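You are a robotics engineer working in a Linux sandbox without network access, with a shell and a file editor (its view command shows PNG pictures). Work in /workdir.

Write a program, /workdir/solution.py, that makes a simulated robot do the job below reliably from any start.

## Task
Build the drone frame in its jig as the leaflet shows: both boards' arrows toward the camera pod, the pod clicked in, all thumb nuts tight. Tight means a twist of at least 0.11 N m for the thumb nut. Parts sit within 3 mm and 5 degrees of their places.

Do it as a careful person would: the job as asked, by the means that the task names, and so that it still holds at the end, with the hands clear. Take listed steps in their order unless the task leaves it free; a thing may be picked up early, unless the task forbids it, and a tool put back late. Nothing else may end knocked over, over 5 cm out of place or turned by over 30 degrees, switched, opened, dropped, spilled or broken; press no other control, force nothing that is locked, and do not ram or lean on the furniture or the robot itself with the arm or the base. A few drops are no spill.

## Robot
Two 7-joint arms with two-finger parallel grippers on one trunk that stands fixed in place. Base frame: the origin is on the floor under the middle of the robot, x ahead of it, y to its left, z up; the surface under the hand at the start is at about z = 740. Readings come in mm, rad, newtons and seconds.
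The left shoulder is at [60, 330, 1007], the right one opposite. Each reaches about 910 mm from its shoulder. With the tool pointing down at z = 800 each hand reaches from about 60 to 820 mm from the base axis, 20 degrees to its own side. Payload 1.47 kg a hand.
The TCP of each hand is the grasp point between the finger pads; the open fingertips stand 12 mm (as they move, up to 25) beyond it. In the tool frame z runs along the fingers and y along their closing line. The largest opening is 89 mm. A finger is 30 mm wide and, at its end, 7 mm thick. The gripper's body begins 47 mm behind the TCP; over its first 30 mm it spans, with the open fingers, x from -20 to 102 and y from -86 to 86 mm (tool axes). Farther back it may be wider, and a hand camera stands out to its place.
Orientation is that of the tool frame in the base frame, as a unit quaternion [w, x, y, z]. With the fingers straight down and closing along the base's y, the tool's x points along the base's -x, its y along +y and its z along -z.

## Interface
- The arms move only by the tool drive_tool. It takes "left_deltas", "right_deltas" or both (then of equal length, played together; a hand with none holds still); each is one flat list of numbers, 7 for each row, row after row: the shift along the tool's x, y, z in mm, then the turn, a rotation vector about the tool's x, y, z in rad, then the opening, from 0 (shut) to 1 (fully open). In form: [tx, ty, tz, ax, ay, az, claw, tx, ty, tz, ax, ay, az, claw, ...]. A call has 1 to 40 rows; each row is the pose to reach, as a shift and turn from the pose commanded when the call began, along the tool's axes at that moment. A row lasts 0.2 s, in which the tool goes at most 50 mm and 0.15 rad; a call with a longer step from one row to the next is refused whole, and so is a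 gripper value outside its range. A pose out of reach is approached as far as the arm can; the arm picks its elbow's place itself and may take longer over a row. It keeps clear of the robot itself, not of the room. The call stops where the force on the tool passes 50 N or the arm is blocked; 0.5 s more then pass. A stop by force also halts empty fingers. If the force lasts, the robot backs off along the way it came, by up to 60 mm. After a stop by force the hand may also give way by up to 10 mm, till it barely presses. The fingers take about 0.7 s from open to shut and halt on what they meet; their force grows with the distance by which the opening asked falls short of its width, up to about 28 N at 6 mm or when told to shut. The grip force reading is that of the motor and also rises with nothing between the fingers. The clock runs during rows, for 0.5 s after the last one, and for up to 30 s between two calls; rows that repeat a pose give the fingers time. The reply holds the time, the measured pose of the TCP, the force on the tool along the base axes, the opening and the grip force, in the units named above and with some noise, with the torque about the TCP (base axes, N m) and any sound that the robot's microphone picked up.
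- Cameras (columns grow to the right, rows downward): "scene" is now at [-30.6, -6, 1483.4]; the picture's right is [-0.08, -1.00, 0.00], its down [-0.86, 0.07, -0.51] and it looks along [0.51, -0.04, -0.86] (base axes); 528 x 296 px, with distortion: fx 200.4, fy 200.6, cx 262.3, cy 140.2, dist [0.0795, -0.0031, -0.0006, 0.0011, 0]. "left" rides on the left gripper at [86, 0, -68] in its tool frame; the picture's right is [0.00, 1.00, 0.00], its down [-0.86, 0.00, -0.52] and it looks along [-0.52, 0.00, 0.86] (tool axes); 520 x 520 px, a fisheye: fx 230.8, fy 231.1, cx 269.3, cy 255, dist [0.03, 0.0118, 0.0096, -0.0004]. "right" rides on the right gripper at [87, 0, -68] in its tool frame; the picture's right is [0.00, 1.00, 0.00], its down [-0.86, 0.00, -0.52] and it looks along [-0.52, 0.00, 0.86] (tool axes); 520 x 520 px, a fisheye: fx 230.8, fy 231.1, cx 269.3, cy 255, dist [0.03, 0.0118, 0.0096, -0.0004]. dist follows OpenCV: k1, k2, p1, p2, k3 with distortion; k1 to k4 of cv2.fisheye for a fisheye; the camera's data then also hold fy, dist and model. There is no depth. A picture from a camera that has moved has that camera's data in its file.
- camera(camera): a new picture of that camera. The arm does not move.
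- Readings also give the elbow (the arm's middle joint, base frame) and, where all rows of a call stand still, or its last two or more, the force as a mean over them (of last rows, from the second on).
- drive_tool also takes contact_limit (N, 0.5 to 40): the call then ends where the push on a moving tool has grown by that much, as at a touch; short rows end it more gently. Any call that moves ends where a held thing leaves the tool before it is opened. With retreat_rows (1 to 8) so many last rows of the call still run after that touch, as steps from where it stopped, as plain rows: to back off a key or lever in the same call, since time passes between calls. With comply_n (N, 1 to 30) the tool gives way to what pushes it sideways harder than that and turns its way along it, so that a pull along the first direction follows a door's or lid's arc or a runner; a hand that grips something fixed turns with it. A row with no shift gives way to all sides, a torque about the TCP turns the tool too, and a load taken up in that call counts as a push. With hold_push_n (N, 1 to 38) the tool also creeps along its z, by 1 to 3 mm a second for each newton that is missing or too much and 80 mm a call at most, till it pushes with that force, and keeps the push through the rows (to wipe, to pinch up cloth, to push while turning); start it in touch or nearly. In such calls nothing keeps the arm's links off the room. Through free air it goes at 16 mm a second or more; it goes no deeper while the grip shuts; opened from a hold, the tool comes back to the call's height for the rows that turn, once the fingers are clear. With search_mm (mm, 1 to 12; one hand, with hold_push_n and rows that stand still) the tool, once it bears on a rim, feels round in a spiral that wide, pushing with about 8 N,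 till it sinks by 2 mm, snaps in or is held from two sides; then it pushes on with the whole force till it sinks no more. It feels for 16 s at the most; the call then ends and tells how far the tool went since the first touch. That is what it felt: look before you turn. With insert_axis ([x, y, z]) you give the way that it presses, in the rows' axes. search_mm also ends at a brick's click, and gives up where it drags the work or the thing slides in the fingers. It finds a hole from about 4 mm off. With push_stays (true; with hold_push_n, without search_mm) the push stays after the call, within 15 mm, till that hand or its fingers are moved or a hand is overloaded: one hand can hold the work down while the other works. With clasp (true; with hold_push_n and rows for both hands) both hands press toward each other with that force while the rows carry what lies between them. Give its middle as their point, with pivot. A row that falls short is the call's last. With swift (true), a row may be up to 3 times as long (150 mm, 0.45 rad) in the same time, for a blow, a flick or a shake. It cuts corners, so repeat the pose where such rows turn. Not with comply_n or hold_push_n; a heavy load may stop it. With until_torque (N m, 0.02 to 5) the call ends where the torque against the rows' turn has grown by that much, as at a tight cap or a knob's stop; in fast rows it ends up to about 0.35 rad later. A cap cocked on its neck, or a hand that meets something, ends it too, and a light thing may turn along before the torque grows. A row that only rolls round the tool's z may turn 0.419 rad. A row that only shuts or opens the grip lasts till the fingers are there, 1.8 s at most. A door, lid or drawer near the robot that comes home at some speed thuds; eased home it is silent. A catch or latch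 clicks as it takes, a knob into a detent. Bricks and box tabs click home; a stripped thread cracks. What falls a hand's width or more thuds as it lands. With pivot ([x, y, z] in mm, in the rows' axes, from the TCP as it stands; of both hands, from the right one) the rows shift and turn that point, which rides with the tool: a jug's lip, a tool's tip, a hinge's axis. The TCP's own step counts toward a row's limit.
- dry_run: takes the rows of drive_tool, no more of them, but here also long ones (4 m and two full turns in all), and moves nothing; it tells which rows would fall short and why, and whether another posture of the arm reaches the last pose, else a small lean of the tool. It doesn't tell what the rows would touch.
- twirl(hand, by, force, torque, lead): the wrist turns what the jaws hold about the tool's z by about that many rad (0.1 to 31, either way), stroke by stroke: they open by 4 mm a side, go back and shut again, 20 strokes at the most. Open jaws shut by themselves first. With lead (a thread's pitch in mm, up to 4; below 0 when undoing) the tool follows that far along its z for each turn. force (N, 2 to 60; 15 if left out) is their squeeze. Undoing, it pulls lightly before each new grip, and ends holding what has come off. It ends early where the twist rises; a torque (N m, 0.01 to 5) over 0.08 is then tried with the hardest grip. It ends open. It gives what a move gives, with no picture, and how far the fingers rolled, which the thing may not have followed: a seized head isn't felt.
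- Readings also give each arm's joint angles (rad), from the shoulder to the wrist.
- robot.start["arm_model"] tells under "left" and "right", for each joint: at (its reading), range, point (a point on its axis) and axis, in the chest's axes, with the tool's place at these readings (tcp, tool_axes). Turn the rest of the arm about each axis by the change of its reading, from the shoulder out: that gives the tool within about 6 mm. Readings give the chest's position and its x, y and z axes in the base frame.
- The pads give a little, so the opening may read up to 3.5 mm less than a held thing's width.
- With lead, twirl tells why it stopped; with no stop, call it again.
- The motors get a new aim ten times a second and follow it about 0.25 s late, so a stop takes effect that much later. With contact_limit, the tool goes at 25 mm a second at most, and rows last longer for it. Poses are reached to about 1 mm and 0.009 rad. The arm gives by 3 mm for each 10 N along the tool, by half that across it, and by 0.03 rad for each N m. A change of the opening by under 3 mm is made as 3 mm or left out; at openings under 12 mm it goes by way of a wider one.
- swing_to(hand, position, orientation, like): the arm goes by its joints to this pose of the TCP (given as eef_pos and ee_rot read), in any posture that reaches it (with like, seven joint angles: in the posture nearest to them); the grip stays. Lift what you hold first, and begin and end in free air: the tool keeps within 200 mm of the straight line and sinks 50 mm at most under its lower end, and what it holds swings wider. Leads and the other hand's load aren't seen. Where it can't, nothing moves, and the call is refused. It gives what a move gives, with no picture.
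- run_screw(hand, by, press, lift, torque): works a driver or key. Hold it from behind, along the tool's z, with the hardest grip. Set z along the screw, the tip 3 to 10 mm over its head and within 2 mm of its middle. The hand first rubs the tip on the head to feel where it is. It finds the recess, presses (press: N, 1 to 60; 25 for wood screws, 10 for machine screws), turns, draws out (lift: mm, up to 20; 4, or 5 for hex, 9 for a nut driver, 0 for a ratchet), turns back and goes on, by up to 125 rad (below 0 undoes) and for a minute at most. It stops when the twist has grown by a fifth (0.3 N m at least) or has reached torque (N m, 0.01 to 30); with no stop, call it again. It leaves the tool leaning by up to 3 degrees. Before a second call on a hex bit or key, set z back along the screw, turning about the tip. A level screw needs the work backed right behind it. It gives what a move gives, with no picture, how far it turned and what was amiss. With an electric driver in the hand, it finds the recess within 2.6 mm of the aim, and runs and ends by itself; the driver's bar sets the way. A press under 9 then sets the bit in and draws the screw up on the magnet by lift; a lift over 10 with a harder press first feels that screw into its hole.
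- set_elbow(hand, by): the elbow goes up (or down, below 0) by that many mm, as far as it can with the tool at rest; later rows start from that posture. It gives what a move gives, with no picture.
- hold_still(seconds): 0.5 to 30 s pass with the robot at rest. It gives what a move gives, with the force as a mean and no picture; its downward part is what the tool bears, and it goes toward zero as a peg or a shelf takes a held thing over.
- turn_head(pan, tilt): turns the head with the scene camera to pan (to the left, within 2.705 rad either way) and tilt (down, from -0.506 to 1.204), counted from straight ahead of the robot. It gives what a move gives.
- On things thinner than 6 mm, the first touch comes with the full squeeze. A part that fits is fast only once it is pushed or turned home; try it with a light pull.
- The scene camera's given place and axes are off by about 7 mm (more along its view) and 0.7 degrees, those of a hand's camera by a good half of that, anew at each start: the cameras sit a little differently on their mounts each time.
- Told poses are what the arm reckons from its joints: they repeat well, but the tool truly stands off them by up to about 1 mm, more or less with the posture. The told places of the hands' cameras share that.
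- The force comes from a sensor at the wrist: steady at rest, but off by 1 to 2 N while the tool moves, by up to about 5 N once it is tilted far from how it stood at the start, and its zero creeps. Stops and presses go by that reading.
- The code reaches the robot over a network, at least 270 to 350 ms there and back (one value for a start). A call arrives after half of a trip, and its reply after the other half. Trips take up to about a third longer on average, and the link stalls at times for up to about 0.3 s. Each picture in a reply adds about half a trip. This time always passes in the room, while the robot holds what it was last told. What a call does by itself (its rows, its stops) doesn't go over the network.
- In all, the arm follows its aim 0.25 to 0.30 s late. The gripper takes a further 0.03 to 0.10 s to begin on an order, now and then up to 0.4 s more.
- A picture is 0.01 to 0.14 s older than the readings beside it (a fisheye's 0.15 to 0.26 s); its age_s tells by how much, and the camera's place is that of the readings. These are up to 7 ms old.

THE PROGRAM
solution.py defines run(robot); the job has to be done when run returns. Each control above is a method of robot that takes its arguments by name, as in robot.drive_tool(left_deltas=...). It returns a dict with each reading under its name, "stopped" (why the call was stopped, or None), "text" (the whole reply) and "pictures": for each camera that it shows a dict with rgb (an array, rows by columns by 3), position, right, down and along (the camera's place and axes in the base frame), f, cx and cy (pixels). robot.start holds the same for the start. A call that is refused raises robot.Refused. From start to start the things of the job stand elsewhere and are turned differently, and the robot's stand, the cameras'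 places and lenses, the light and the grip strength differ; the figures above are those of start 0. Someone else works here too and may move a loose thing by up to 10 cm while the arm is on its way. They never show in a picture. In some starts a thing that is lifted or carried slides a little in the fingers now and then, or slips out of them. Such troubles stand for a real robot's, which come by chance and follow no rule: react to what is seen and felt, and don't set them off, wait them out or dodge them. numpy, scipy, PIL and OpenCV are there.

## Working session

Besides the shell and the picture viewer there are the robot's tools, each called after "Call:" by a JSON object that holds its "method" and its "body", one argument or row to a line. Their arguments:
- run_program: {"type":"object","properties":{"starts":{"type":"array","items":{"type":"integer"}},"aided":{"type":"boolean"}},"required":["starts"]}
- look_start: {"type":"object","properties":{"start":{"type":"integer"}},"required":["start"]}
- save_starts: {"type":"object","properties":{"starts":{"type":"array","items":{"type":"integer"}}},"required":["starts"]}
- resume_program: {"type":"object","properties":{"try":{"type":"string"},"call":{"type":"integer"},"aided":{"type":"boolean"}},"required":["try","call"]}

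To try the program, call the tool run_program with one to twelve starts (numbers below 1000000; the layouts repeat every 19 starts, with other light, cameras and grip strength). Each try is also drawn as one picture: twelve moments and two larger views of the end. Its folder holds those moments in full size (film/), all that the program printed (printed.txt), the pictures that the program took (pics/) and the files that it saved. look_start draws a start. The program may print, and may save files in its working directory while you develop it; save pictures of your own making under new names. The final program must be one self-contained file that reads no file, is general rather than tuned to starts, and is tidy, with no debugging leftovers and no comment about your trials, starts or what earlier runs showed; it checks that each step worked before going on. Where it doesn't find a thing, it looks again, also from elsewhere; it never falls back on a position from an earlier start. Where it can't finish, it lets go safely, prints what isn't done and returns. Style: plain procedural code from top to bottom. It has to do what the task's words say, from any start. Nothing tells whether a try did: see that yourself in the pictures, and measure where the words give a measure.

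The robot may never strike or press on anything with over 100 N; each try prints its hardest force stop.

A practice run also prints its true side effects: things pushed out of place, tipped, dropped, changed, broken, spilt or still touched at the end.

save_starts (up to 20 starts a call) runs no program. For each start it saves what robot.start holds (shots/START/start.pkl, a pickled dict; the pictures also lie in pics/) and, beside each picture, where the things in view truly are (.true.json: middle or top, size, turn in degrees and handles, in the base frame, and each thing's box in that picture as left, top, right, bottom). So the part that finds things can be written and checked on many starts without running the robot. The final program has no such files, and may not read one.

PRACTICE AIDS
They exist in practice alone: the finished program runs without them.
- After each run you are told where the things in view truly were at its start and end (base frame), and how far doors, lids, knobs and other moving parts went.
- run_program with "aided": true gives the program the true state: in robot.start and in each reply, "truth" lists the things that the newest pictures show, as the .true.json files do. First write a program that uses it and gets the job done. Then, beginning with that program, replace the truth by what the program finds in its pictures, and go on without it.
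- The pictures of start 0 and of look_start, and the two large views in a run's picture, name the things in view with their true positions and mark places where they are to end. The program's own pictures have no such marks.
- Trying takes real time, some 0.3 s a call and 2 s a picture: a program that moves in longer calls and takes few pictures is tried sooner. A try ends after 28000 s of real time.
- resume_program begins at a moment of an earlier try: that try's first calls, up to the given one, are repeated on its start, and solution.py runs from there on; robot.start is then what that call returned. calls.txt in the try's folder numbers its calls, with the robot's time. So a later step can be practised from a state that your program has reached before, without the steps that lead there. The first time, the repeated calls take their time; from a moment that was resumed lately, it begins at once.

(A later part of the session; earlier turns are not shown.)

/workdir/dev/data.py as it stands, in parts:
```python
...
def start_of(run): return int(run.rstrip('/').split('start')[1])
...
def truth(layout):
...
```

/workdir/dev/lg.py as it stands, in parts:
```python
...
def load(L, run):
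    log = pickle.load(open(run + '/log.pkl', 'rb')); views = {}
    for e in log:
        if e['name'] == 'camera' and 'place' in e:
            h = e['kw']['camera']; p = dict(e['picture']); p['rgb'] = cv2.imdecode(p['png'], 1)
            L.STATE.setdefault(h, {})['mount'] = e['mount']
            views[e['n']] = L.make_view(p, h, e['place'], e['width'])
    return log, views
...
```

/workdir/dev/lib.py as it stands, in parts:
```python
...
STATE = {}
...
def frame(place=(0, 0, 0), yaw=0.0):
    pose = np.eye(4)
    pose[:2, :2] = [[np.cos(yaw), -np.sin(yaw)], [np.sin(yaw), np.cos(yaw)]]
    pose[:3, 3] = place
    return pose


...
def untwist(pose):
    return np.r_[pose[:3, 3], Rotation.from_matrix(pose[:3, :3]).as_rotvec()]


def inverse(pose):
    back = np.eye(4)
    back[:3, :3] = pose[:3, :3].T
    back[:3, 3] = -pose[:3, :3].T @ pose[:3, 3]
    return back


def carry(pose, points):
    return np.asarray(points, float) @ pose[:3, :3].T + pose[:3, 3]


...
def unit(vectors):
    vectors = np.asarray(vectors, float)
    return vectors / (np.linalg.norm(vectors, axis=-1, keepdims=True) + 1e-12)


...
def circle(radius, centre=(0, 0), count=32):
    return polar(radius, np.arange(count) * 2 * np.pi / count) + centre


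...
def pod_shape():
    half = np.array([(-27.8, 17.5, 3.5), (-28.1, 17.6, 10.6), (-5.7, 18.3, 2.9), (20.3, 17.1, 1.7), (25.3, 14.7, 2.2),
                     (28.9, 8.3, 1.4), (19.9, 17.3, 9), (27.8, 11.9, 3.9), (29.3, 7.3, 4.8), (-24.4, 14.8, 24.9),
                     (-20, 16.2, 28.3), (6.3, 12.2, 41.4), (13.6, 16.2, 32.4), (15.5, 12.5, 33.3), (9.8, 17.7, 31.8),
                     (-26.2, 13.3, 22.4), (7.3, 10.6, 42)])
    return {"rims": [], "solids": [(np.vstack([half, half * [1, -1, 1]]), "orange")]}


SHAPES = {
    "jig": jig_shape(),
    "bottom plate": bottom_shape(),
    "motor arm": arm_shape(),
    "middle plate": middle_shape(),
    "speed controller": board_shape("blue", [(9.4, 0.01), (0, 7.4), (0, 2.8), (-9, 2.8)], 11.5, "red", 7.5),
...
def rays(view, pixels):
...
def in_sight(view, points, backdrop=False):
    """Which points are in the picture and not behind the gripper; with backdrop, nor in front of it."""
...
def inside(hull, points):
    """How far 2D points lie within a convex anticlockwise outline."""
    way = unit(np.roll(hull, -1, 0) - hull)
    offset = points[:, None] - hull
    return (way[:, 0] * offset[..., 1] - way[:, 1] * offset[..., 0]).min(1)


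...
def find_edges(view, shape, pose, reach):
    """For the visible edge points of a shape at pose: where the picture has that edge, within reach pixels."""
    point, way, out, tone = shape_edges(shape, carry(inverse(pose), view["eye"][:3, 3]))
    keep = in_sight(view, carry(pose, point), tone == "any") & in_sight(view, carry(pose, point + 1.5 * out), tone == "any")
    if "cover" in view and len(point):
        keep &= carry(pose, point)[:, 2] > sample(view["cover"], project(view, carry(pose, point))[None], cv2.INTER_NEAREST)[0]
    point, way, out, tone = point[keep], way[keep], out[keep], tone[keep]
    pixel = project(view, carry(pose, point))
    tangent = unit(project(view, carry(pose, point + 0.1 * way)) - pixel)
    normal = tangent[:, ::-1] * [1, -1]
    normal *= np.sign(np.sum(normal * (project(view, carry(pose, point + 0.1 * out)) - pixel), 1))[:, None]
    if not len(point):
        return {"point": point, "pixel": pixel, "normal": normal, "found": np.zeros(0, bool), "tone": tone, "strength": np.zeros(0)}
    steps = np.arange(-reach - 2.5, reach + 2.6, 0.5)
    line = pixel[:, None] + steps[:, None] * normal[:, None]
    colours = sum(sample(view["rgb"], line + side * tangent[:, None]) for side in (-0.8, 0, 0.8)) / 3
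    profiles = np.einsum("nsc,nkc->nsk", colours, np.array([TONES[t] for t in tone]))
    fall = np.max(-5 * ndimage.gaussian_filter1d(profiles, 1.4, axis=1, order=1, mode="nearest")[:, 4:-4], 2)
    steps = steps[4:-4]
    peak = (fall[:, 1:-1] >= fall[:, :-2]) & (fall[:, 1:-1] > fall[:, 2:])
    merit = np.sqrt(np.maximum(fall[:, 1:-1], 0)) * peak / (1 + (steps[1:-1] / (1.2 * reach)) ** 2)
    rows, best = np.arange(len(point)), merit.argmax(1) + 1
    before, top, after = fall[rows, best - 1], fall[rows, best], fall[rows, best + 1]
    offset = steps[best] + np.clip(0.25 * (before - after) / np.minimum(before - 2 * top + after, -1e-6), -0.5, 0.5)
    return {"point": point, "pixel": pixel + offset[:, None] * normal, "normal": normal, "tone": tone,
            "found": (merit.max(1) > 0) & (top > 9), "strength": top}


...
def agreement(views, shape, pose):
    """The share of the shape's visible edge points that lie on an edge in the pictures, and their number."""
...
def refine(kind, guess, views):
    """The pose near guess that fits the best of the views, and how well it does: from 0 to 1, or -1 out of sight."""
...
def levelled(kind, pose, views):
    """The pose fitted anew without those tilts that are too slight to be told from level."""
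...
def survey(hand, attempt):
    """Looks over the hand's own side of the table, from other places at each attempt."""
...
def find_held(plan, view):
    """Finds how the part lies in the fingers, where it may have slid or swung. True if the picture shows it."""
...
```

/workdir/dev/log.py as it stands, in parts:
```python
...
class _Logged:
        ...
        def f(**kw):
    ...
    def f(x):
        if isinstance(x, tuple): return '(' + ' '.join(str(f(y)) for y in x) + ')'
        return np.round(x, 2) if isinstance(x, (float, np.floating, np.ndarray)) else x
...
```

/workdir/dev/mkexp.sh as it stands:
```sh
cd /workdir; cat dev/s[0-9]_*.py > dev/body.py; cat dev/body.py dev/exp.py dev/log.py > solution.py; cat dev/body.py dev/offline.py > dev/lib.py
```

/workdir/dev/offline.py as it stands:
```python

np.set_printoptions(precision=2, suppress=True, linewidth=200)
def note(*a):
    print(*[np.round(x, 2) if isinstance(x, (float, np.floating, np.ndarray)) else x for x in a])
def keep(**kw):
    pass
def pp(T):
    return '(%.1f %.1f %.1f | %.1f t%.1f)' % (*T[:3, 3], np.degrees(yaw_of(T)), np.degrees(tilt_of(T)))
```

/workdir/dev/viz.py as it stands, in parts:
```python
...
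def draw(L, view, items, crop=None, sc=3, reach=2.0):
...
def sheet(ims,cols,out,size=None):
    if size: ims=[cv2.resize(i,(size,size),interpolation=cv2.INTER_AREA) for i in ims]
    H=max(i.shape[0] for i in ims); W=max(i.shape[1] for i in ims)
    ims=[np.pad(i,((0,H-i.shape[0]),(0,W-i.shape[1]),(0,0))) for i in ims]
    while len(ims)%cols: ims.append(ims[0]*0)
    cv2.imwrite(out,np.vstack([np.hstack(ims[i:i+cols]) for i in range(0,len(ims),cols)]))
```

View /workdir/tmp/a.png

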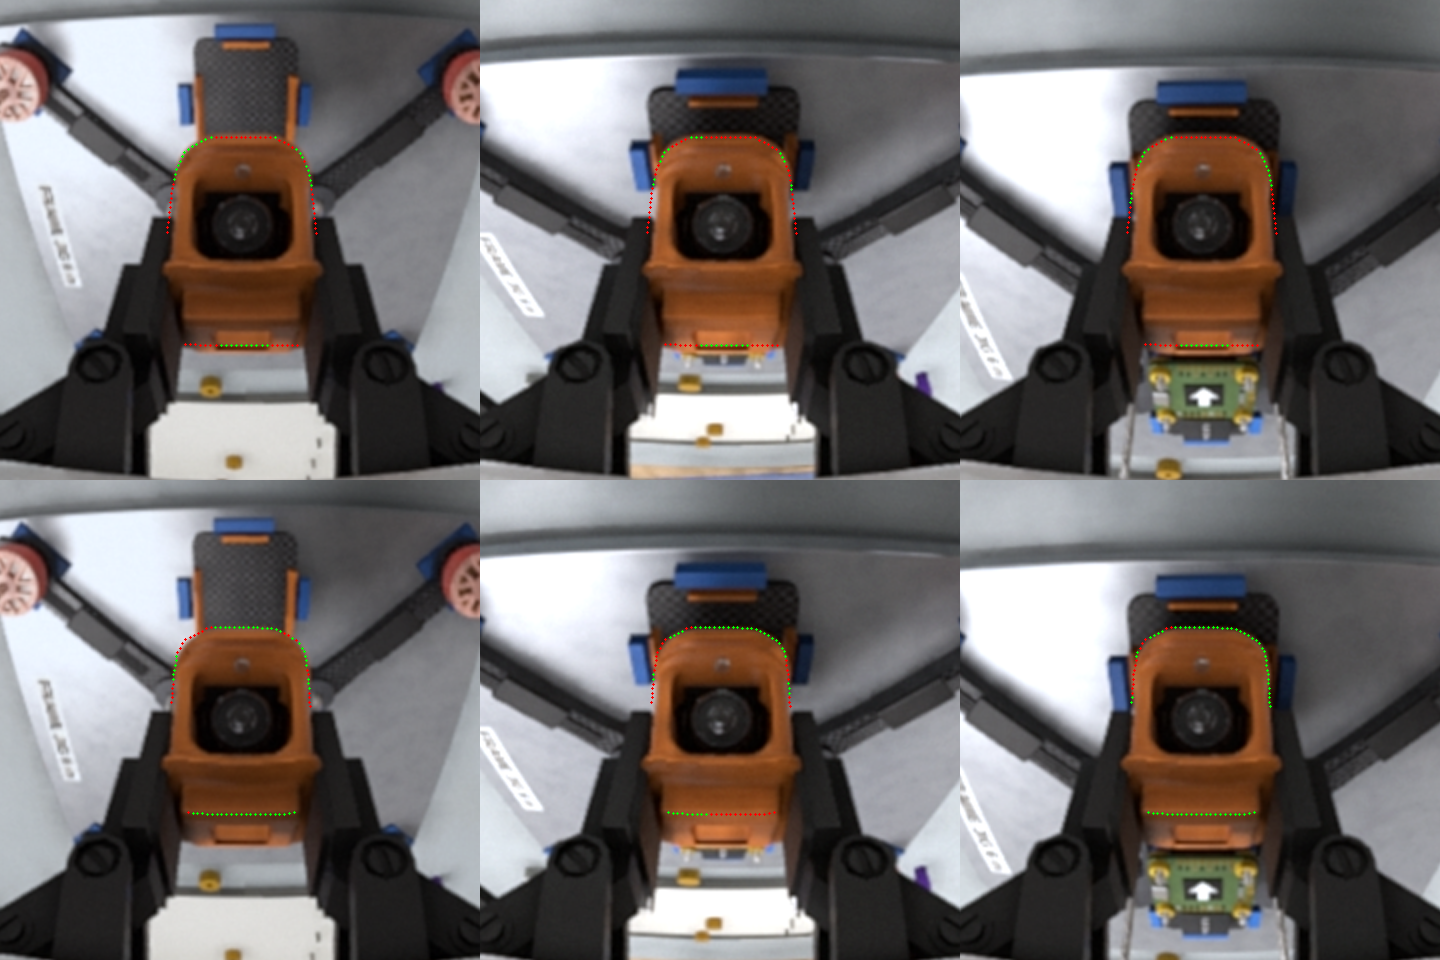

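```bash
cd /workdir/dev && grep -l "half" t*.py; for f in $(grep -l "half" t*.py); do echo "== $f"; cat $f; done | head -80; cat data.py; cat t16.py | head -40
```

```text
t8.py
== t8.py
import lib as L, data, viz, cv2, numpy as np, sys, time, pickle
from scipy.optimize import least_squares
obs=[]; poses=[]; V=[]
for run in data.RUNS:
    lay=data.start_of(run)%19
    if lay not in (0,3,14): continue
    t=[t for t in data.truth(lay) if t[0]=='camera pod'][0]
    vs=data.survey(L,run); P=L.frame((*t[1][:2],740 if lay==3 else 745.5),np.radians(t[2]+180)); poses.append(P); c=L.carry(P,[0,0,18])
    for v in vs:
        if v['hand']=='right' and L.in_sight(v,c+np.c_[L.circle(20,count=6),np.zeros(6)]).all() and np.linalg.norm(v['eye'][:3,3]-c)<290:
            V.append((len(poses)-1,v))
            tone=v['rgb']@np.float32(L.TONES['orange'])/(v['rgb'].mean(2)+60)
            q=L.project(v,c); x0,y0=np.clip(q.astype(int)-90,0,340); sub=cv2.resize(tone[y0:y0+180,x0:x0+180],None,fx=4,fy=4,interpolation=cv2.INTER_CUBIC)
            n,lab,st,ce=cv2.connectedComponentsWithStats((sub>0.25).astype(np.uint8))
            k=1+np.argmax(st[1:,4]/(1+np.linalg.norm(ce[1:]/4+[x0,y0]-q,axis=1)/10))
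            px=(np.vstack(cv2.findContours((lab==k).astype(np.uint8),cv2.RETR_EXTERNAL,cv2.CHAIN_APPROX_NONE)[0])[:,0]+0.5)/4-0.5+[x0,y0]
            r=L.rays(v,px); e=v['eye'][:3,3]; a=L.unit(c-e); u=L.unit(np.cross(a,[.3,.5,.1])); w=np.cross(a,u)
            flat=np.c_[r@u,r@w]/(r@a)[:,None]
            for d in L.circle(1,count=48):
                i=np.argmax(flat@d); s=flat[i]@d; nrm=L.unit(d[0]*u+d[1]*w-s*a)
                pt=e+r[i]*np.linalg.norm(c-e)
                if L.in_sight(v,(pt+2*nrm)[None])[0]: obs.append((len(poses)-1,*nrm,nrm@e))
obs=np.array(obs); print(len(V),len(obs))
half=L.SHAPES['camera pod']['solids'][0][0][:15]
half=np.vstack([half,[(-27,16,12),(24,11,12),(10,13,37),(-12,16.5,22)]])
def res(x):
    h=x[:half.size].reshape(-1,3); pts=np.vstack([h,h*[1,-1,1]]); d=x[half.size:].reshape(-1,4); out=np.zeros(len(obs))
    for k,P in enumerate(poses):
        m=obs[:,0]==k; W=L.carry(P@L.frame(d[k,:3],d[k,3]/57),pts)
        out[m]=(obs[m,1:4]@W.T).max(1)-obs[m,4]
    return np.r_[out,(h-half).ravel()*0.05,d.ravel()*np.tile([1,1,3,1],len(poses))]
x0=np.r_[half.ravel(),np.zeros(4*len(poses))]; print('before',np.percentile(res(x0)[:len(obs)],[5,25,50,75,95]))
r=least_squares(res,x0,loss='cauchy',f_scale=0.4); print('after',np.percentile(r.fun[:len(obs)],[5,25,50,75,95]))
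h=r.x[:half.size].reshape(-1,3); print(h.round(1).tolist()); d=r.x[half.size:].reshape(-1,4); print(d)
sh={'rims':[],'solids':[(np.vstack([h,h*[1,-1,1]]),'orange')]}
ims=[]; ag=[]
for k,v in V:
    P=poses[k]@L.frame(d[k,:3],d[k,3]/57); ag.append((L.agreement([v],L.SHAPES['camera pod'],P)[0],L.agreement([v],sh,P)[0])); ims.append(viz.draw(L,v,[(sh,P)],crop=130,sc=2))
print(np.mean(ag,0))
viz.sheet(ims[3::3][:18],6,'/workdir/tmp/a.png')
# edge based refinement
half=h.copy(); poses=[P@L.frame(d[k,:3]*[1,1,0],d[k,3]/57) for k,P in enumerate(poses)]
for it in range(2):
    sh={'rims':[],'solids':[(np.vstack([half,half*[1,-1,1]]),'orange')]}; obs=[]
    for k,v in V:
        e=L.find_edges(v,sh,poses[k],2.0); ok=e['found']&(e['strength']>20)&(np.abs(L.misfit(v,e,poses[k]))<1.5)
        px=e['pixel'][ok]; nm=e['normal'][ok]; c=L.carry(poses[k],[0,0,18]); eye=v['eye'][:3,3]
        r=L.rays(v,px); a=L.unit(c-eye); u=L.unit(np.cross(a,[.3,.5,.1])); w=np.cross(a,u); flat=np.c_[r@u,r@w]/(r@a)[:,None]
        W=L.carry(poses[k],sh['solids'][0][0])-eye; fm=np.c_[W@u,W@w]/(W@a)[:,None]
        for dd in L.circle(1,count=48):
            i=np.argmax(flat@dd); s=flat[i]@dd
            if abs(s-(fm@dd).max())*np.linalg.norm(c-eye)<1.2:
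                nrm=L.unit(dd[0]*u+dd[1]*w-s*a); obs.append((k,*nrm,nrm@eye))
    obs=np.array(obs); x0=np.r_[half.ravel(),np.zeros(12)]
    r=least_squares(res,x0,loss='cauchy',f_scale=0.4); print('after',len(obs),np.percentile(r.fun[:len(obs)],[5,25,50,75,95]))
    half=r.x[:half.size].reshape(-1,3); d=r.x[half.size:].reshape(-1,4); poses=[P@L.frame(d[k,:3],d[k,3]/57) for k,P in enumerate(poses)]
print(half.round(1).tolist()); print([L.pp(P) for P in poses])
sh={'rims':[],'solids':[(np.vstack([half,half*[1,-1,1]]),'orange')]}
print(np.mean([L.agreement([v],sh,poses[k])[0] for k,v in V]))
rng=np.random.default_rng(0); e1=[];e2=[]
for (k,v),(k2,v2) in zip(V,V[1:]):
    if k!=k2: continue
    g=poses[k]@L.twist(rng.normal(size=6)*[2,2,2,0,0,.05])
    e1.append(L.untwist(L.inverse(poses[k])@L.fit([v],sh,g,[3,3,3,.01,.01,.1])));e2.append(L.untwist(L.inverse(poses[k])@L.fit([v,v2],sh,g,[3,3,3,.01,.01,.1])))
for e in (e1,e2): print(np.mean(e,0)*[1,1,1,57,57,57],np.std(e,0)*[1,1,1,57,57,57])
import pickle, cv2, json, glob, numpy as np, sys
sys.path.insert(0,'/workdir/dev')
RUNS = sorted(glob.glob('/workdir/runs/014_start*')+glob.glob('/workdir/runs/015_start*')+glob.glob('/workdir/runs/016_start*'), key=lambda r:int(r.split('start')[1])%19)
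def start_of(run): return int(run.rstrip('/').split('start')[1])
def survey(L, run):
    log = pickle.load(open(run + '/log.pkl', 'rb')); views = []
    cams=[e for e in log if e['name']=='camera' and 'place' in e]
    for h in ('left','right'):
        m=[e['mount'] for e in cams if e['kw']['camera']==h]
        L.STATE.setdefault(h, {})['mount'] = m[-1] if m else L.MOUNT
    for e in cams:
        h = e['kw']['camera']; p = dict(e['picture']); p['rgb'] = cv2.imdecode(p['png'], 1)
        v=L.make_view(p, h, e['place'], e['width']); v['n']=e['n']; v['stack']=e['stack']; views.append(v)
    L.STATE['jig']=cams[-1]['jig']; L.STATE['views']=views
    return views
PODS={3:(300,-216,-94),14:(550,-315,-95),0:(386,-219,113),2:(433,-278,-90),4:(500,-320,4),5:(605,-335,82),6:(527,-217,-106),7:(430,-179,84),8:(487,-250,63),16:(510,-236,-45),18:(575,-259,109)}
def truth(layout):
    seen={}
    for c in ('scene','left','right'):
        for t in json.load(open(f'/workdir/shots/{layout}/pics/000_{c}.true.json'))['things']:
            seen[(t['name'],tuple(t['centre']))]=t
    out=[(t['name'],np.array(t['centre']),t['yaw'],t['tilt'],t['foot_top_z'][0]) for t in seen.values()]
    if layout in PODS and not any(o[0]=='camera pod' for o in out):
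        out.append(('camera pod',np.array([*PODS[layout][:2],766.]),PODS[layout][2],0,745))
    if layout==5: out.append(('spacer',np.array([832,-217,754.]),0,0,740))
    if layout==18: out.append(('spacer',np.array([793,-123,754.]),0,0,740))
    return out
import lib as L, data, viz, cv2, numpy as np, sys, time, pickle
from multiprocessing import Pool
class R: pass
def setup(run):
    lay=data.start_of(run)%19
    r=R(); r.start=pickle.load(open(f'/workdir/shots/{lay}/start.pkl','rb')); L.begin(r)
    vs=[v for v in data.survey(L,run) if 'orbit' not in v['stack']]; L.STATE['frame']=L.STATE['jig']
    for k in L.KIT: L.update(k,[v for v in vs if v['hand']==('left' if 'arm' in k or 'plate' in k else 'right')])
    return vs
def one(run):
    vs=setup(run); s='L%d %s'%(data.start_of(run)%19,[len(v) for v in L.STATE['loose'].values()]); t0=time.time()
    for k in L.KIT:
        s+=' |'
        while L.missing(k) and L.STATE['loose'][k]:
            t=L.next_task(k)
            if t is None: s+=' NONE'; break
            plan,part,seat=t
            lean=abs(np.degrees(plan['grip']['lean']))
            s+=' %s%s%.0f'%(plan['hand'][0].upper(),('/%.0f:'%lean if lean>1 else ''),plan['cost'])+('*' if plan['seat'] is None else '')+('' if plan['grip']['firm'] else 'm')
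            L.STATE['loose'][k]=[p for p in L.STATE['loose'][k] if p is not part]; L.STATE['mounted'].append((k,seat))
    return s+' %.0fs'%(time.time()-t0)
if __name__=='__main__':
    print('\n'.join(Pool(2).map(one,data.RUNS)))
```

```bash
cd /workdir/dev && export OMP_NUM_THREADS=1 OPENBLAS_NUM_THREADS=1 && cat > t24.py <<'E'
import lib as L, lg, viz, numpy as np, sys, cv2, glob, pickle
D=[]
for run in sorted(glob.glob('/workdir/runs/01[6-9]_*')):
    try: log,views=lg.load(L,run)
    except Exception as x: print(run,x); continue
    cams=[e for e in log if e['name']=='camera']
    for i,e in enumerate(log):
        if e.get('what')=='seen' and e['kind']=='camera pod':
            ns=[c['n'] for c in cams if c['n']<=e['n']][-2:]
            for n in ns: D.append((run[-11:],'table',n,views[n],e['pose']))
            last=e['n']
        if e.get('what')=='put' and e['plan']['kind']=='camera pod':
            ns=[c['n'] for c in cams if last<c['n']<=e['n']]
            for n in ns: D.append((run[-11:],'hand%d'%round(e['plan']['grip']['yaw']*57.3),n,views[n],views[n]['tool']@e['plan']['taken']))
            ns=[c['n'] for c in cams if c['n']>e['n']][:1]
            for n in ns: D.append((run[-11:],'seated',n,views[n],e['frame']@e['plan']['target']))
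for d in D: print(d[:3],L.agreement([d[3]],L.SHAPES['camera pod'],d[4]))
pickle.dump(D,open('/workdir/tmp/pods.pkl','wb'))
E
python3 t24.py
```

```text
Traceback (most recent call last):
  File "/workdir/dev/t24.py", line 14, in <module>
    for n in ns: D.append((run[-11:],'hand%d'%round(e['plan']['grip']['yaw']*57.3),n,views[n],views[n]['tool']@e['plan']['taken']))
                                                                                                               ~~~~~~~~~^^^^^^^^^
KeyError: 'taken'
```

```bash
cd /workdir/dev && export OMP_NUM_THREADS=1 OPENBLAS_NUM_THREADS=1 && sed -i "s/e\['plan'\]\['taken'\]/e['plan'].get('taken',e['plan']['held'])/" t24.py && python3 t24.py && cat > t25.py <<'E'
import lib as L, viz, pickle, numpy as np
D=pickle.load(open('/workdir/tmp/pods.pkl','rb'))
sel=[d for d in D if d[1]!='table'][:8]+[d for d in D if d[1]=='table'][:4]
viz.sheet([viz.draw(L,d[3],[('camera pod',d[4])],sc=3,crop=150) for d in sel],4,'/workdir/tmp/a.png')
print([d[:3] for d in sel])
E
python3 t25.py
```

```text
('017_start48', 'table', 250) (np.float64(0.7364341085271318), 129)
('017_start48', 'table', 253) (np.float64(0.6811594202898551), 138)
('017_start48', 'hand0', 260) (np.float64(0.7052631578947368), 95)
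('017_start48', 'hand0', 263) (np.float64(0.7789473684210526), 95)
('019_start38', 'table', 273) (np.float64(0.7131782945736435), 129)
('019_start38', 'table', 276) (np.float64(0.7286821705426356), 129)
('019_start38', 'hand180', 283) (np.float64(0.3855421686746988), 83)
('019_start38', 'hand180', 286) (np.float64(0.2891566265060241), 83)
('019_start38', 'hand180', 289) (np.float64(0.3373493975903614), 83)
('019_start38', 'seated', 297) (np.float64(0.5390625), 128)
('019_start39', 'table', 265) (np.float64(0.7441860465116279), 129)
('019_start39', 'table', 268) (np.float64(0.7364341085271318), 129)
('019_start39', 'hand180', 275) (np.float64(0.5714285714285714), 84)
('019_start39', 'hand180', 278) (np.float64(0.5), 84)
('019_start39', 'seated', 285) (np.float64(0.2923076923076923), 130)
('019_start43', 'table', 296) (np.float64(0.6821705426356589), 129)
('019_start43', 'table', 299) (np.float64(0.7286821705426356), 129)
('019_start43', 'table', 324) (np.float64(0.7669172932330827), 133)
('019_start43', 'table', 327) (np.float64(0.7674418604651163), 129)
('019_start43', 'table', 351) (np.float64(0.7910447761194029), 134)
('019_start43', 'table', 354) (np.float64(0.6589147286821705), 129)
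('019_start43', 'hand180', 361) (np.float64(0.2289156626506024), 83)
('019_start43', 'hand180', 364) (np.float64(0.2289156626506024), 83)
('019_start43', 'seated', 372) (np.float64(0.43846153846153846), 130)
[('017_start48', 'hand0', 260), ('017_start48', 'hand0', 263), ('019_start38', 'hand180', 283), ('019_start38', 'hand180', 286), ('019_start38', 'hand180', 289), ('019_start38', 'seated', 297), ('019_start39', 'hand180', 275), ('019_start39', 'hand180', 278), ('017_start48', 'table', 250), ('017_start48', 'table', 253), ('019_start38', 'table', 273), ('019_start38', 'table', 276)]
```

View /workdir/tmp/a.png

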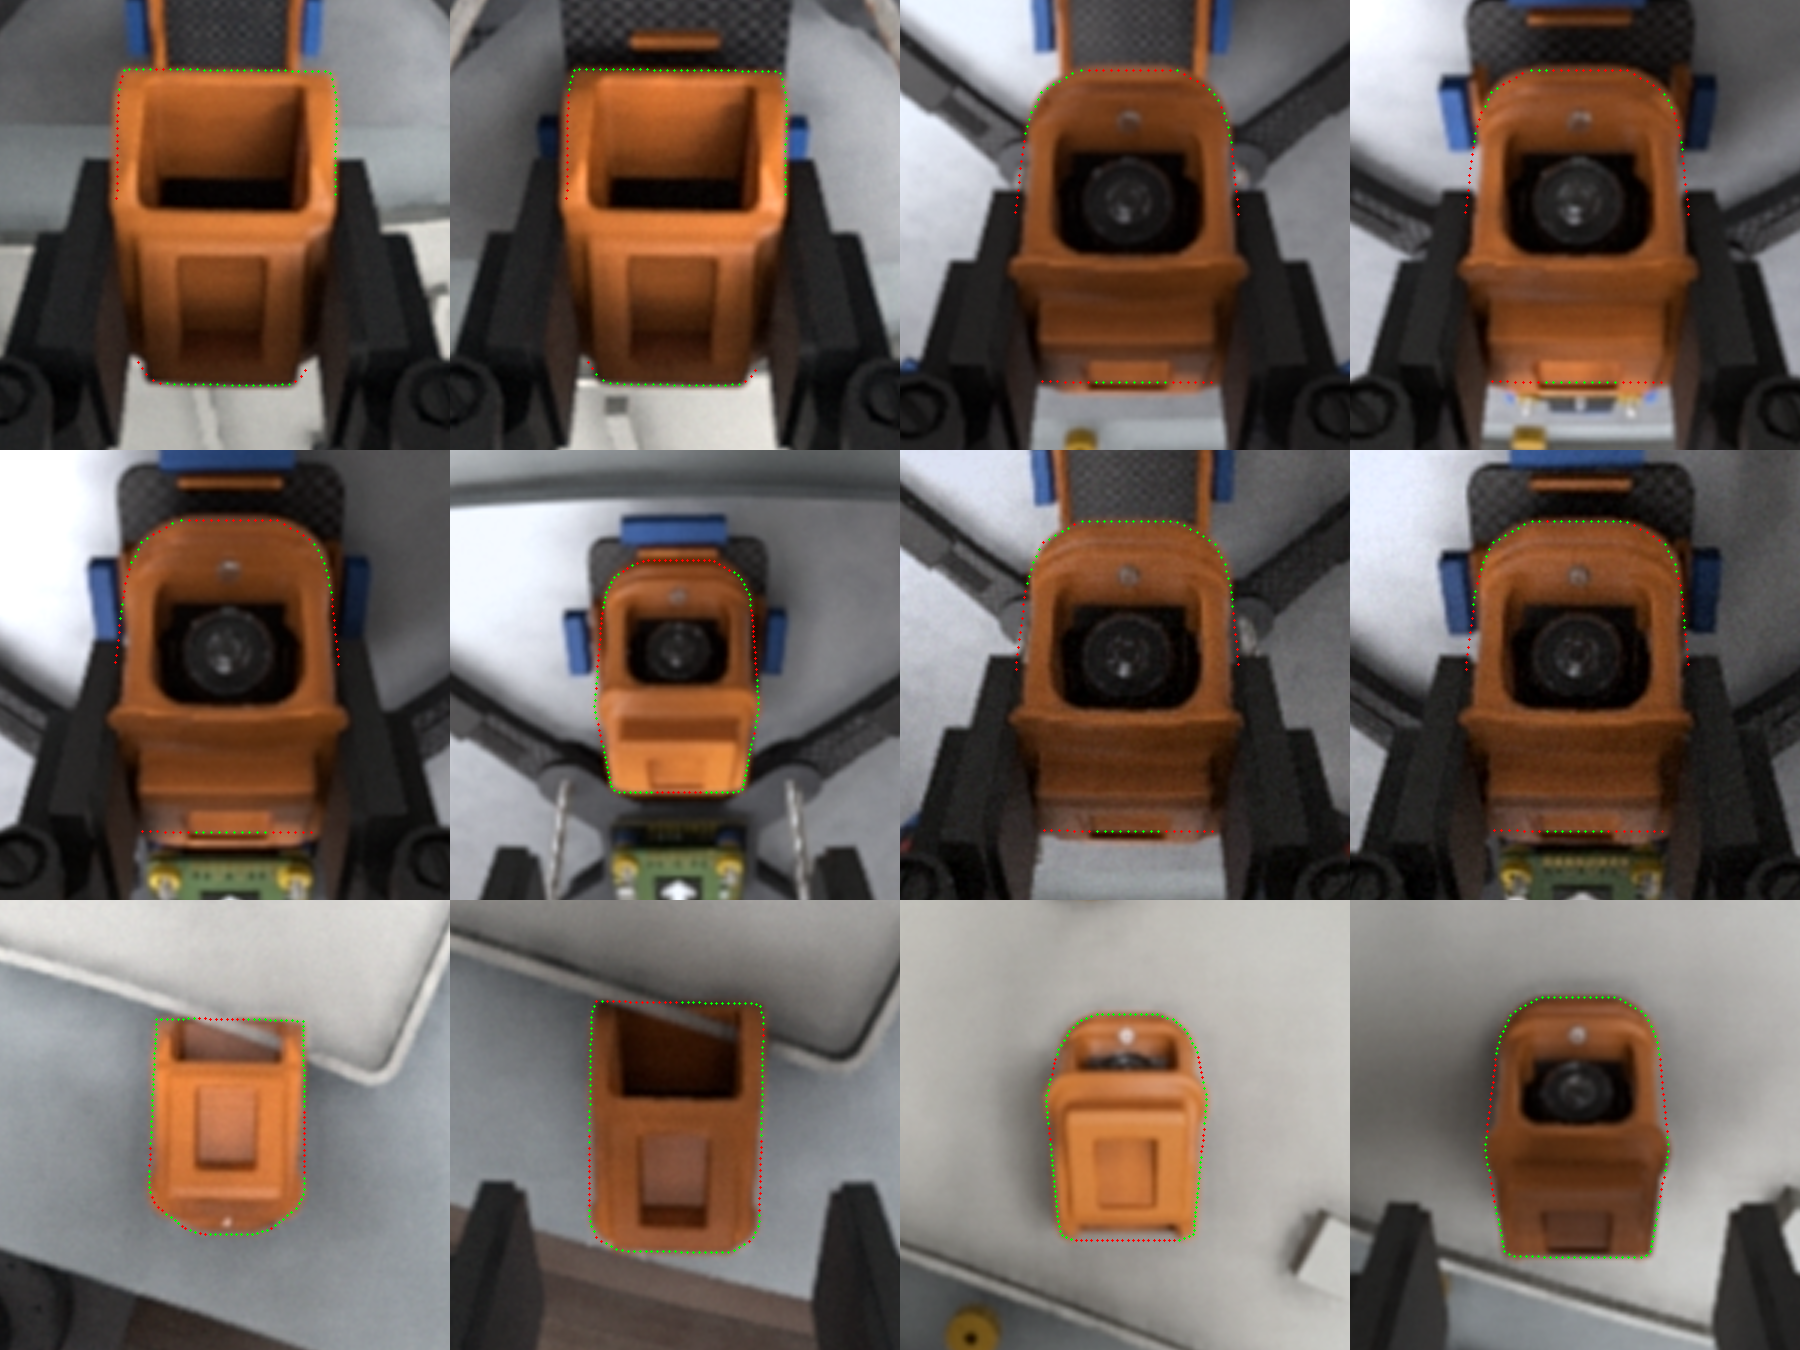

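```bash
cd /workdir/dev && export OMP_NUM_THREADS=1 OPENBLAS_NUM_THREADS=1 && python3 - <<'E'
import re
s=open('s3_vision.py').read()
s=s.replace('''    steps = steps[4:-4]
    peak''','''    fall *= (tone != "orange")[:, None] | (profiles[:, 8:, 0] < 0.5 * profiles[:, :-8, 0])
    steps = steps[4:-4]
    peak''')
open('s3_vision.py','w').write(s)
E
sh mkexp.sh; cat > t26.py <<'E'
import lib as L, viz, pickle, numpy as np, data, cv2
from scipy.optimize import least_squares
D=pickle.load(open('/workdir/tmp/pods.pkl','rb'))
V=[]; keys={}; prior=[]
last=None
for d in D:
    if d[1]=='table':
        key=(d[0],tuple(np.round(d[4][:3,3],2))); last=key
    elif d[1]=='seated': key=(d[0],'s')
    else: key=last
    if key not in keys: keys[key]=len(keys); prior.append([.3,.3,.4,.3] if d[1]=='seated' else [1,1,.7,1])
    V.append([keys[key],d[3],d[4],d[1]])
for run in data.RUNS:
    lay=data.start_of(run)%19
    if lay not in (0,3,14): continue
    t=[t for t in data.truth(lay) if t[0]=='camera pod'][0]
    vs=data.survey(L,run); P=L.frame((*t[1][:2],740 if lay==3 else 745.5),np.radians(t[2]+180)); c=L.carry(P,[0,0,18]); keys[run]=len(keys); prior.append([.5,.5,.3,.7])
    w=[v for v in vs if v['hand']=='right' and L.in_sight(v,c+np.c_[L.circle(20,count=6),np.zeros(6)]).all() and np.linalg.norm(v['eye'][:3,3]-c)<250]
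    for v in w[::2]: V.append([keys[run],v,P,'survey'])
prior=np.array(prior); print(len(V),len(keys))
half=L.SHAPES['camera pod']['solids'][0][0][:17].copy()
half[14]=(9.8,16.3,31.8); half[2]=(-5.7,17.3,2.9)
half=np.vstack([half,[(-24,14,28),(-8,16.3,28)]]); h0=half.copy()
adj=np.zeros((len(keys),4))
def P(k,p,a): return p@L.frame(a[k,:3],a[k,3]/57.3)
def shape(h): return {'rims':[],'solids':[(np.vstack([h,h*[1,-1,1]]),'orange')]}
def report(h,a):
    for tag in ('table','hand0','hand180','seated','survey'):
        print(tag,np.round(np.mean([L.agreement([v],shape(h),P(k,p,a))[0] for k,v,p,t in V if t==tag]),2),end='; ')
    print()
report(L.SHAPES['camera pod']['solids'][0][0][:17],adj)
for it,reach in enumerate((3.5,3,2,2)):
    obs=[]
    for k,v,p,t in V:
        e=L.find_edges(v,shape(half),P(k,p,adj),reach); ok=e['found']&(e['strength']>15)
        r=L.rays(v,e['pixel'][ok]); c=L.carry(p,[0,0,18]); eye=v['eye'][:3,3]; a=L.unit(c-eye); u=L.unit(np.cross(a,[.3,.5,.1])); ax=np.array([u,np.cross(a,u),a]); s=r@ax.T
        obs.append((ax,eye,s[:,:2]/s[:,2:]*231))
    def res(x):
        h=x[:half.size].reshape(-1,3); a=x[half.size:].reshape(-1,4); pts=np.vstack([h,h*[1,-1,1]]); out=[]
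        for (k,v,p,t),(ax,eye,flat) in zip(V,obs):
            s=(L.carry(P(k,p,a),pts)-eye)@ax.T; f=s[:,:2]/s[:,2:]*231
            out.append(L.inside(f[cv2.convexHull(f.astype(np.float32),returnPoints=False)[:,0]],flat)*(1.3 if t[0]=='h' else 1))
        return np.r_[np.concatenate(out),(h-h0).ravel()*0.15,(a/prior).ravel()*1.0]
    r=least_squares(res,np.r_[half.ravel(),adj.ravel()],loss='soft_l1',f_scale=0.5,max_nfev=12,diff_step=None,x_scale=1.0)
    half=r.x[:half.size].reshape(-1,3); adj=r.x[half.size:].reshape(-1,4); report(half,adj)
print(half.round(1).tolist()); print(adj.T)
sel=[x for x in V if x[3] not in('table','survey')][:8]+[x for x in V if x[3]=='table'][:4]
viz.sheet([viz.draw(L,v,[(shape(half),P(k,p,adj))],sc=3,crop=150) for k,v,p,t in sel],4,'/workdir/tmp/a.png',size=360)
E
time python3 t26.py
```

```text
49 12
table 0.73; hand0 0.74; hand180 0.25; seated 0.4; survey 0.49; 
table 0.78; hand0 0.84; hand180 0.73; seated 0.58; survey 0.84; 
table 0.78; hand0 0.85; hand180 0.72; seated 0.64; survey 0.84; 
table 0.79; hand0 0.83; hand180 0.75; seated 0.63; survey 0.84; 
table 0.81; hand0 0.86; hand180 0.76; seated 0.63; survey 0.85; 
[[-28.2, 18.3, 4.9], [-26.9, 17.9, 12.9], [-5.7, 17.3, 2.9], [20.9, 17.2, 1.3], [26.6, 14.0, 2.7], [27.4, 8.8, -2.5], [19.8, 16.2, 8.6], [28.6, 10.6, 3.6], [29.7, 7.0, 4.1], [-23.9, 16.9, 21.1], [-20.2, 16.4, 28.7], [5.8, 11.8, 41.8], [13.3, 15.6, 33.9], [14.6, 11.0, 35.9], [8.9, 16.3, 35.0], [-23.4, 14.2, 21.7], [7.3, 10.0, 42.8], [-16.3, 10.1, 33.7], [-8.0, 16.3, 28.0]]
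[[ 0.15  0.1   0.19 -0.39  0.03 -0.27 -0.38 -0.08  0.35 -0.87  0.17 -0.15]
 [-0.15 -0.06  0.05 -0.17 -0.56 -0.05 -0.03 -0.04 -0.37  0.55 -0.61 -0.81]
 [-1.01  0.28 -0.2  -0.22  0.27 -0.17 -0.49 -0.81 -0.01  0.46  0.77 -0.25]
 [ 0.05 -0.17  0.17 -0.62  0.19 -0.08 -0.19 -0.34  0.41 -0.19  0.22  0.49]]
real	0m14.504s
user	0m14.060s
sys	0m0.211s
```

View /workdir/tmp/a.png

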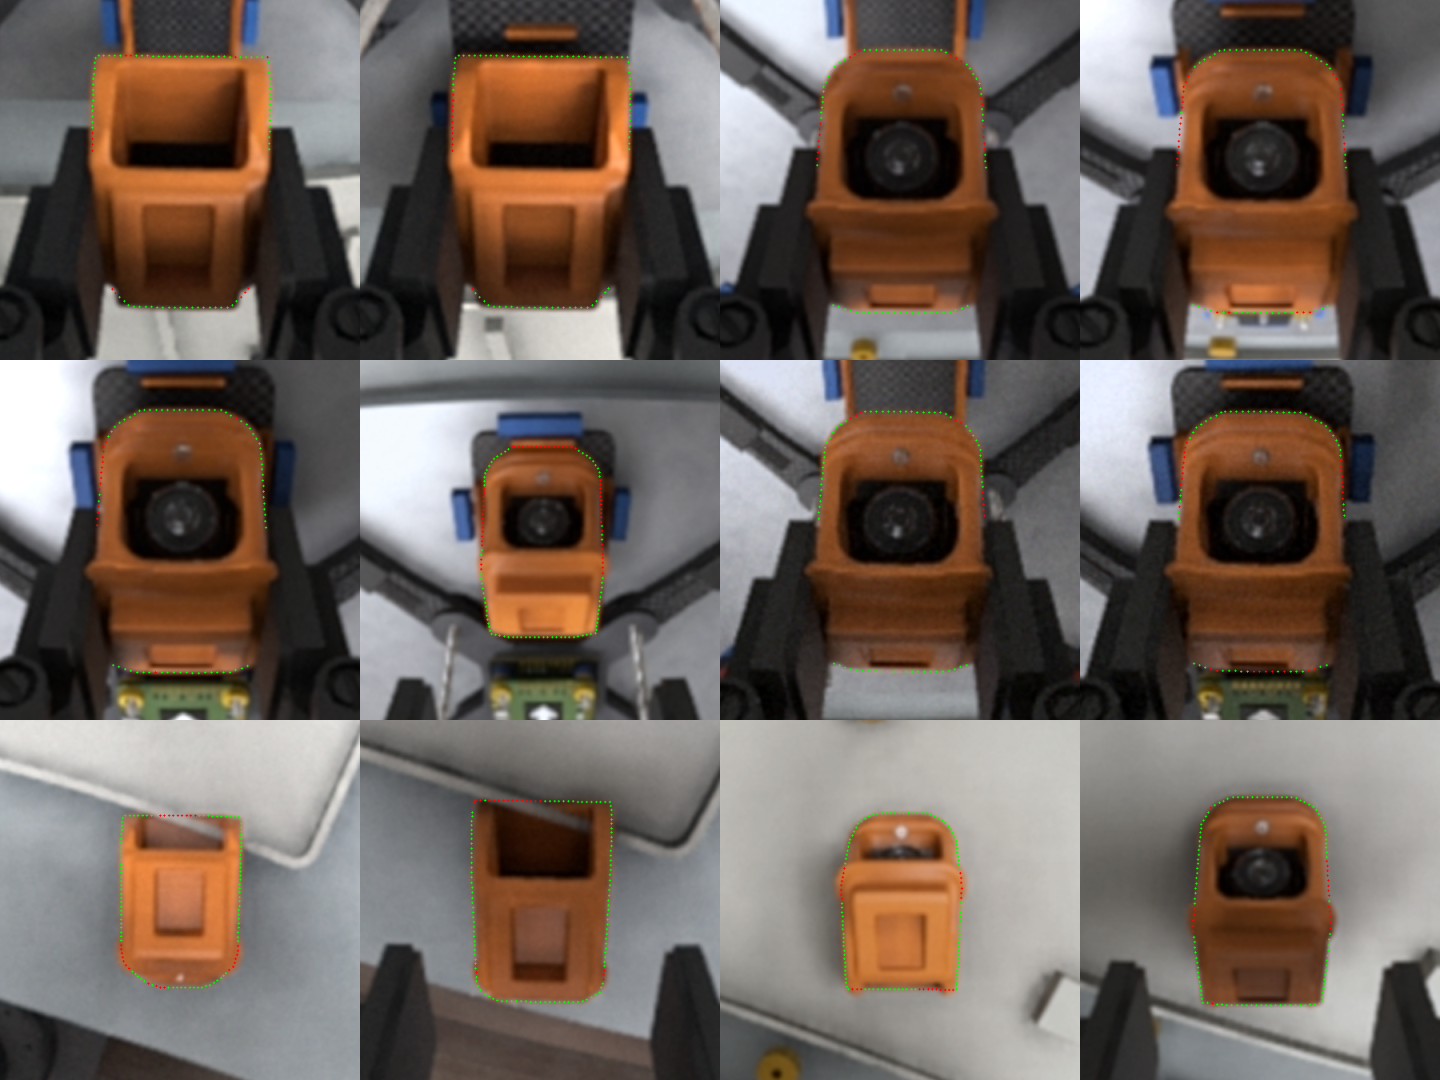

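```bash
cd /workdir/dev && export OMP_NUM_THREADS=1 OPENBLAS_NUM_THREADS=1 && python3 - <<'E'
import re
s=open('s2_shapes.py').read()
a=s.index('    half = np.array([(-27.8'); b=s.index('    return {"rims": [], "solids": [(np.vstack([half')
s=s[:a]+'''    half = np.array([(-28.2, 18.3, 4.9), (-26.9, 17.9, 12.9), (20.9, 17.2, 1.3), (26.6, 14, 2.7), (27.4, 8.8, -2.5), (28.6, 10.6, 3.6),
                     (29.7, 7, 4.1), (-23.9, 16.9, 21.1), (-20.2, 16.4, 28.7), (5.8, 11.8, 41.8), (13.3, 15.6, 33.9),
                     (14.6, 11, 35.9), (8.9, 16.3, 35), (7.3, 10, 42.8), (-16.3, 10.1, 33.7)])
'''+s[b:]
open('s2_shapes.py','w').write(s)
E
sh mkexp.sh; cat > t27.py <<'E'
import lib as L, lg, numpy as np, glob, pickle
class R: pass
for run in ('017_start48','019_start38','019_start39','019_start43'):
    log,views=lg.load(L,'/workdir/runs/'+run)
    cams=[e for e in log if e['name']=='camera']
    for e in log:
        if e.get('what')=='seen' and e['kind']=='camera pod': last=e['n']; seen=e['pose']
        if e.get('what')=='put' and e['plan']['kind']=='camera pod':
            vs=[views[c['n']] for c in cams if c['n']<=last][-2:]
            new=L.levelled('camera pod',L.refine('camera pod',seen,vs)[0],vs); print(run,L.untwist(L.inverse(seen)@new),L.agreement(vs,L.SHAPES['camera pod'],new))
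            for c in cams:
                if last<c['n']<=e['n']:
                    p=dict(e['plan']); p['taken']=p.get('taken',p['held'])@L.inverse(seen)@new; L.STATE['reading']=c['reply']; L.STATE['reading'].setdefault(p['hand']+'_grip_force',0)
                    L.find_held(p,views[c['n']])
E
python3 t27.py; python3 t16.py
```

```text
017_start48 [ 0.13 -0.17 -1.21  0.    0.   -0.01] (np.float64(0.8301886792452831), 265)
  in hand [ 0.   -0.27 -0.28  0.    0.12 -0.19] 0.85 g 0
  in hand [ 0.02 -0.23 -0.32  0.04  0.16 -0.3 ] 0.85 g 0
019_start38 [-0.3   0.   -0.29  0.    0.   -0.  ] (np.float64(0.7992125984251969), 254)
  in hand [ 0.39  0.15 -0.4   0.   -0.    0.03] 0.77 g 0
  in hand [ 0.67 -0.07 -0.98 -0.02  0.19 -0.09] 0.61 g 0
  in hand [ 0.69 -0.01 -1.03 -0.04  0.06  0.  ] 0.81 g 0
019_start39 [ 0.06 -0.09 -0.97  0.   -0.07 -0.01] (np.float64(0.7874015748031497), 254)
  in hand [ 0.38  0.13 -0.94  0.01 -0.13  0.01] 0.86 g 0
  in hand [ 0.46  0.06 -0.76 -0.01 -0.04  0.08] 0.65 g 0
019_start43 [-0.36  0.02 -0.53  0.    0.   -0.  ] (np.float64(0.7837837837837838), 259)
  in hand [0.46 0.13 0.22 0.04 0.09 0.07] 0.74 g 0
  in hand [0.56 0.21 0.11 0.03 0.08 0.14] 0.78 g 0
L0 [4, 1, 1, 1, 1, 4, 1, 4] | L1 L0 L0 L2 | L3 | R/6:4 | R2 | R0 | R1 R1 R1 R1 | L0 | R0 R0 R0 R0 27s
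L1 [4, 1, 1, 1, 1, 4, 1, 3] | R1 R/6:6 L8*m L0 | L3 | R3 | R2 | R0 | R1 R1 R1 R1 | L1 | R0 R0 R0 24s
L2 [4, 1, 1, 1, 1, 4, 1, 4] | R5 L2 L2 L0 | L3 | R3 | R2 | R0 | R1 R1 R1 R1 | L0 | R0 R0 R0 R0 23s
L3 [4, 1, 1, 1, 1, 4, 1, 4] | L2 L2 L/6:1 L0 | L3 | R3 | R2 | R0 | R1 R1 R1 R1 | L0 | R0 R0 R0 R0 24s
L4 [4, 1, 1, 1, 1, 4, 1, 4] | L1 L0 L0 L0 | L3 | R3 | R2 | R0 | R1 R1 R1 R/6:1 | L0 | R0 R0 R0 R0 24s
L5 [4, 1, 1, 1, 1, 4, 1, 4] | L8*m L/11:7 L/6:2 L/21:9 | L3 | R3 | R3 | R0 | R1 R1 R/11:6 R/16:13 | L0 | R0 R0 R0 R0 20s
L6 [4, 1, 1, 1, 1, 4, 1, 3] | L0 L0 L0 L0 | L3 | R3 | R2 | R2 | R1 R1 R1 R/6:1 | L0 | R0 R0 R0 22s
L7 [4, 1, 1, 1, 1, 4, 1, 4] | L0 L0 L0 L0 | L3 | R/6:3 | R2 | R2 | R1 R1 R1 R1 | L0 | R0 R0 R0 R0 21s
L8 [4, 1, 1, 1, 1, 4, 1, 4] | L0 L0 L0 L0 | L3 | R3 | R3 | R2 | R1 R1 R1 R1 | L0 | R0 R0 R0 R0 23s
L9 [4, 1, 1, 1, 1, 4, 1, 4] | L/6:2 L1 L/11:2 L0 | L3 | R3 | R2 | R0 | R1 R1 R1 R1 | L0 | R0 R0 R0 R0 22s
L10 [4, 1, 1, 1, 1, 4, 1, 4] | L/6:1 L0 L/6:1 L/16:13*m | L3 | L4 | R/6:4 | R9* | R/16:7 R/6:4 R/11:4 R/11:4 | L0 | L0 L/6:1 L/6:5 R0 28s
L11 [4, 1, 1, 1, 1, 4, 1, 4] | L1 L/6:1 L0 L/11:10*m | L3 | R3 | R2 | R0 | R1 R1 R1 R/11:3 | L0 | R0 R0 R0 R0 28s
L12 [4, 1, 1, 1, 1, 4, 1, 4] | L0 L0 L0 L0 | L3 | R3 | R3 | L5 | L/6:2 R3 R1 R1 | L0 | L1 R3 R0 R0 24s
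L13 [4, 1, 1, 1, 1, 4, 1, 4] | L0 L0 L0 L0 | L3 | R3 | R3 | R/11:8 | R/6:4 R3 R/6:1 R/11:9 | L0 | L0 L0 L0 R0 22s
L14 [4, 1, 1, 1, 1, 4, 1, 4] | L/6:2 L2 L1 L0 | L3 | R3 | R2 | R0 | R1 R1 R1 R/6:1 | L0 | R0 R0 R0 R12 25s
L15 [4, 1, 1, 1, 1, 4, 1, 4] | R/21:7 L6 L1 L0 | L3 | R3 | R2 | R7 | R1 R1 R1 R/6:2 | L1 | R0 R0 R0 R0 22s
L16 [4, 1, 1, 1, 1, 4, 1, 4] | L/6:1 L0 L0 L0 | L3 | R3 | R2 | R0 | R1 R1 R1 R1 | L0 | R0 R0 R0 R0 27s
L17 [4, 1, 1, 1, 1, 4, 1, 3] | L0 L0 L0 L/6:9*m | L3 | R3 | R2 | R0 | R1 R1 R1 R/6:2 | L0 | R0 R0 R0 29s
L18 [4, 1, 1, 1, 1, 4, 1, 4] | L/11:3 L1 L1 L/11:10*m | L3 | R3 | R2 | R/6:1 | R/6:1 R/6:3 R/6:2 R/16:9 | L0 | R/6:1 R0 R0 R0 29s
```

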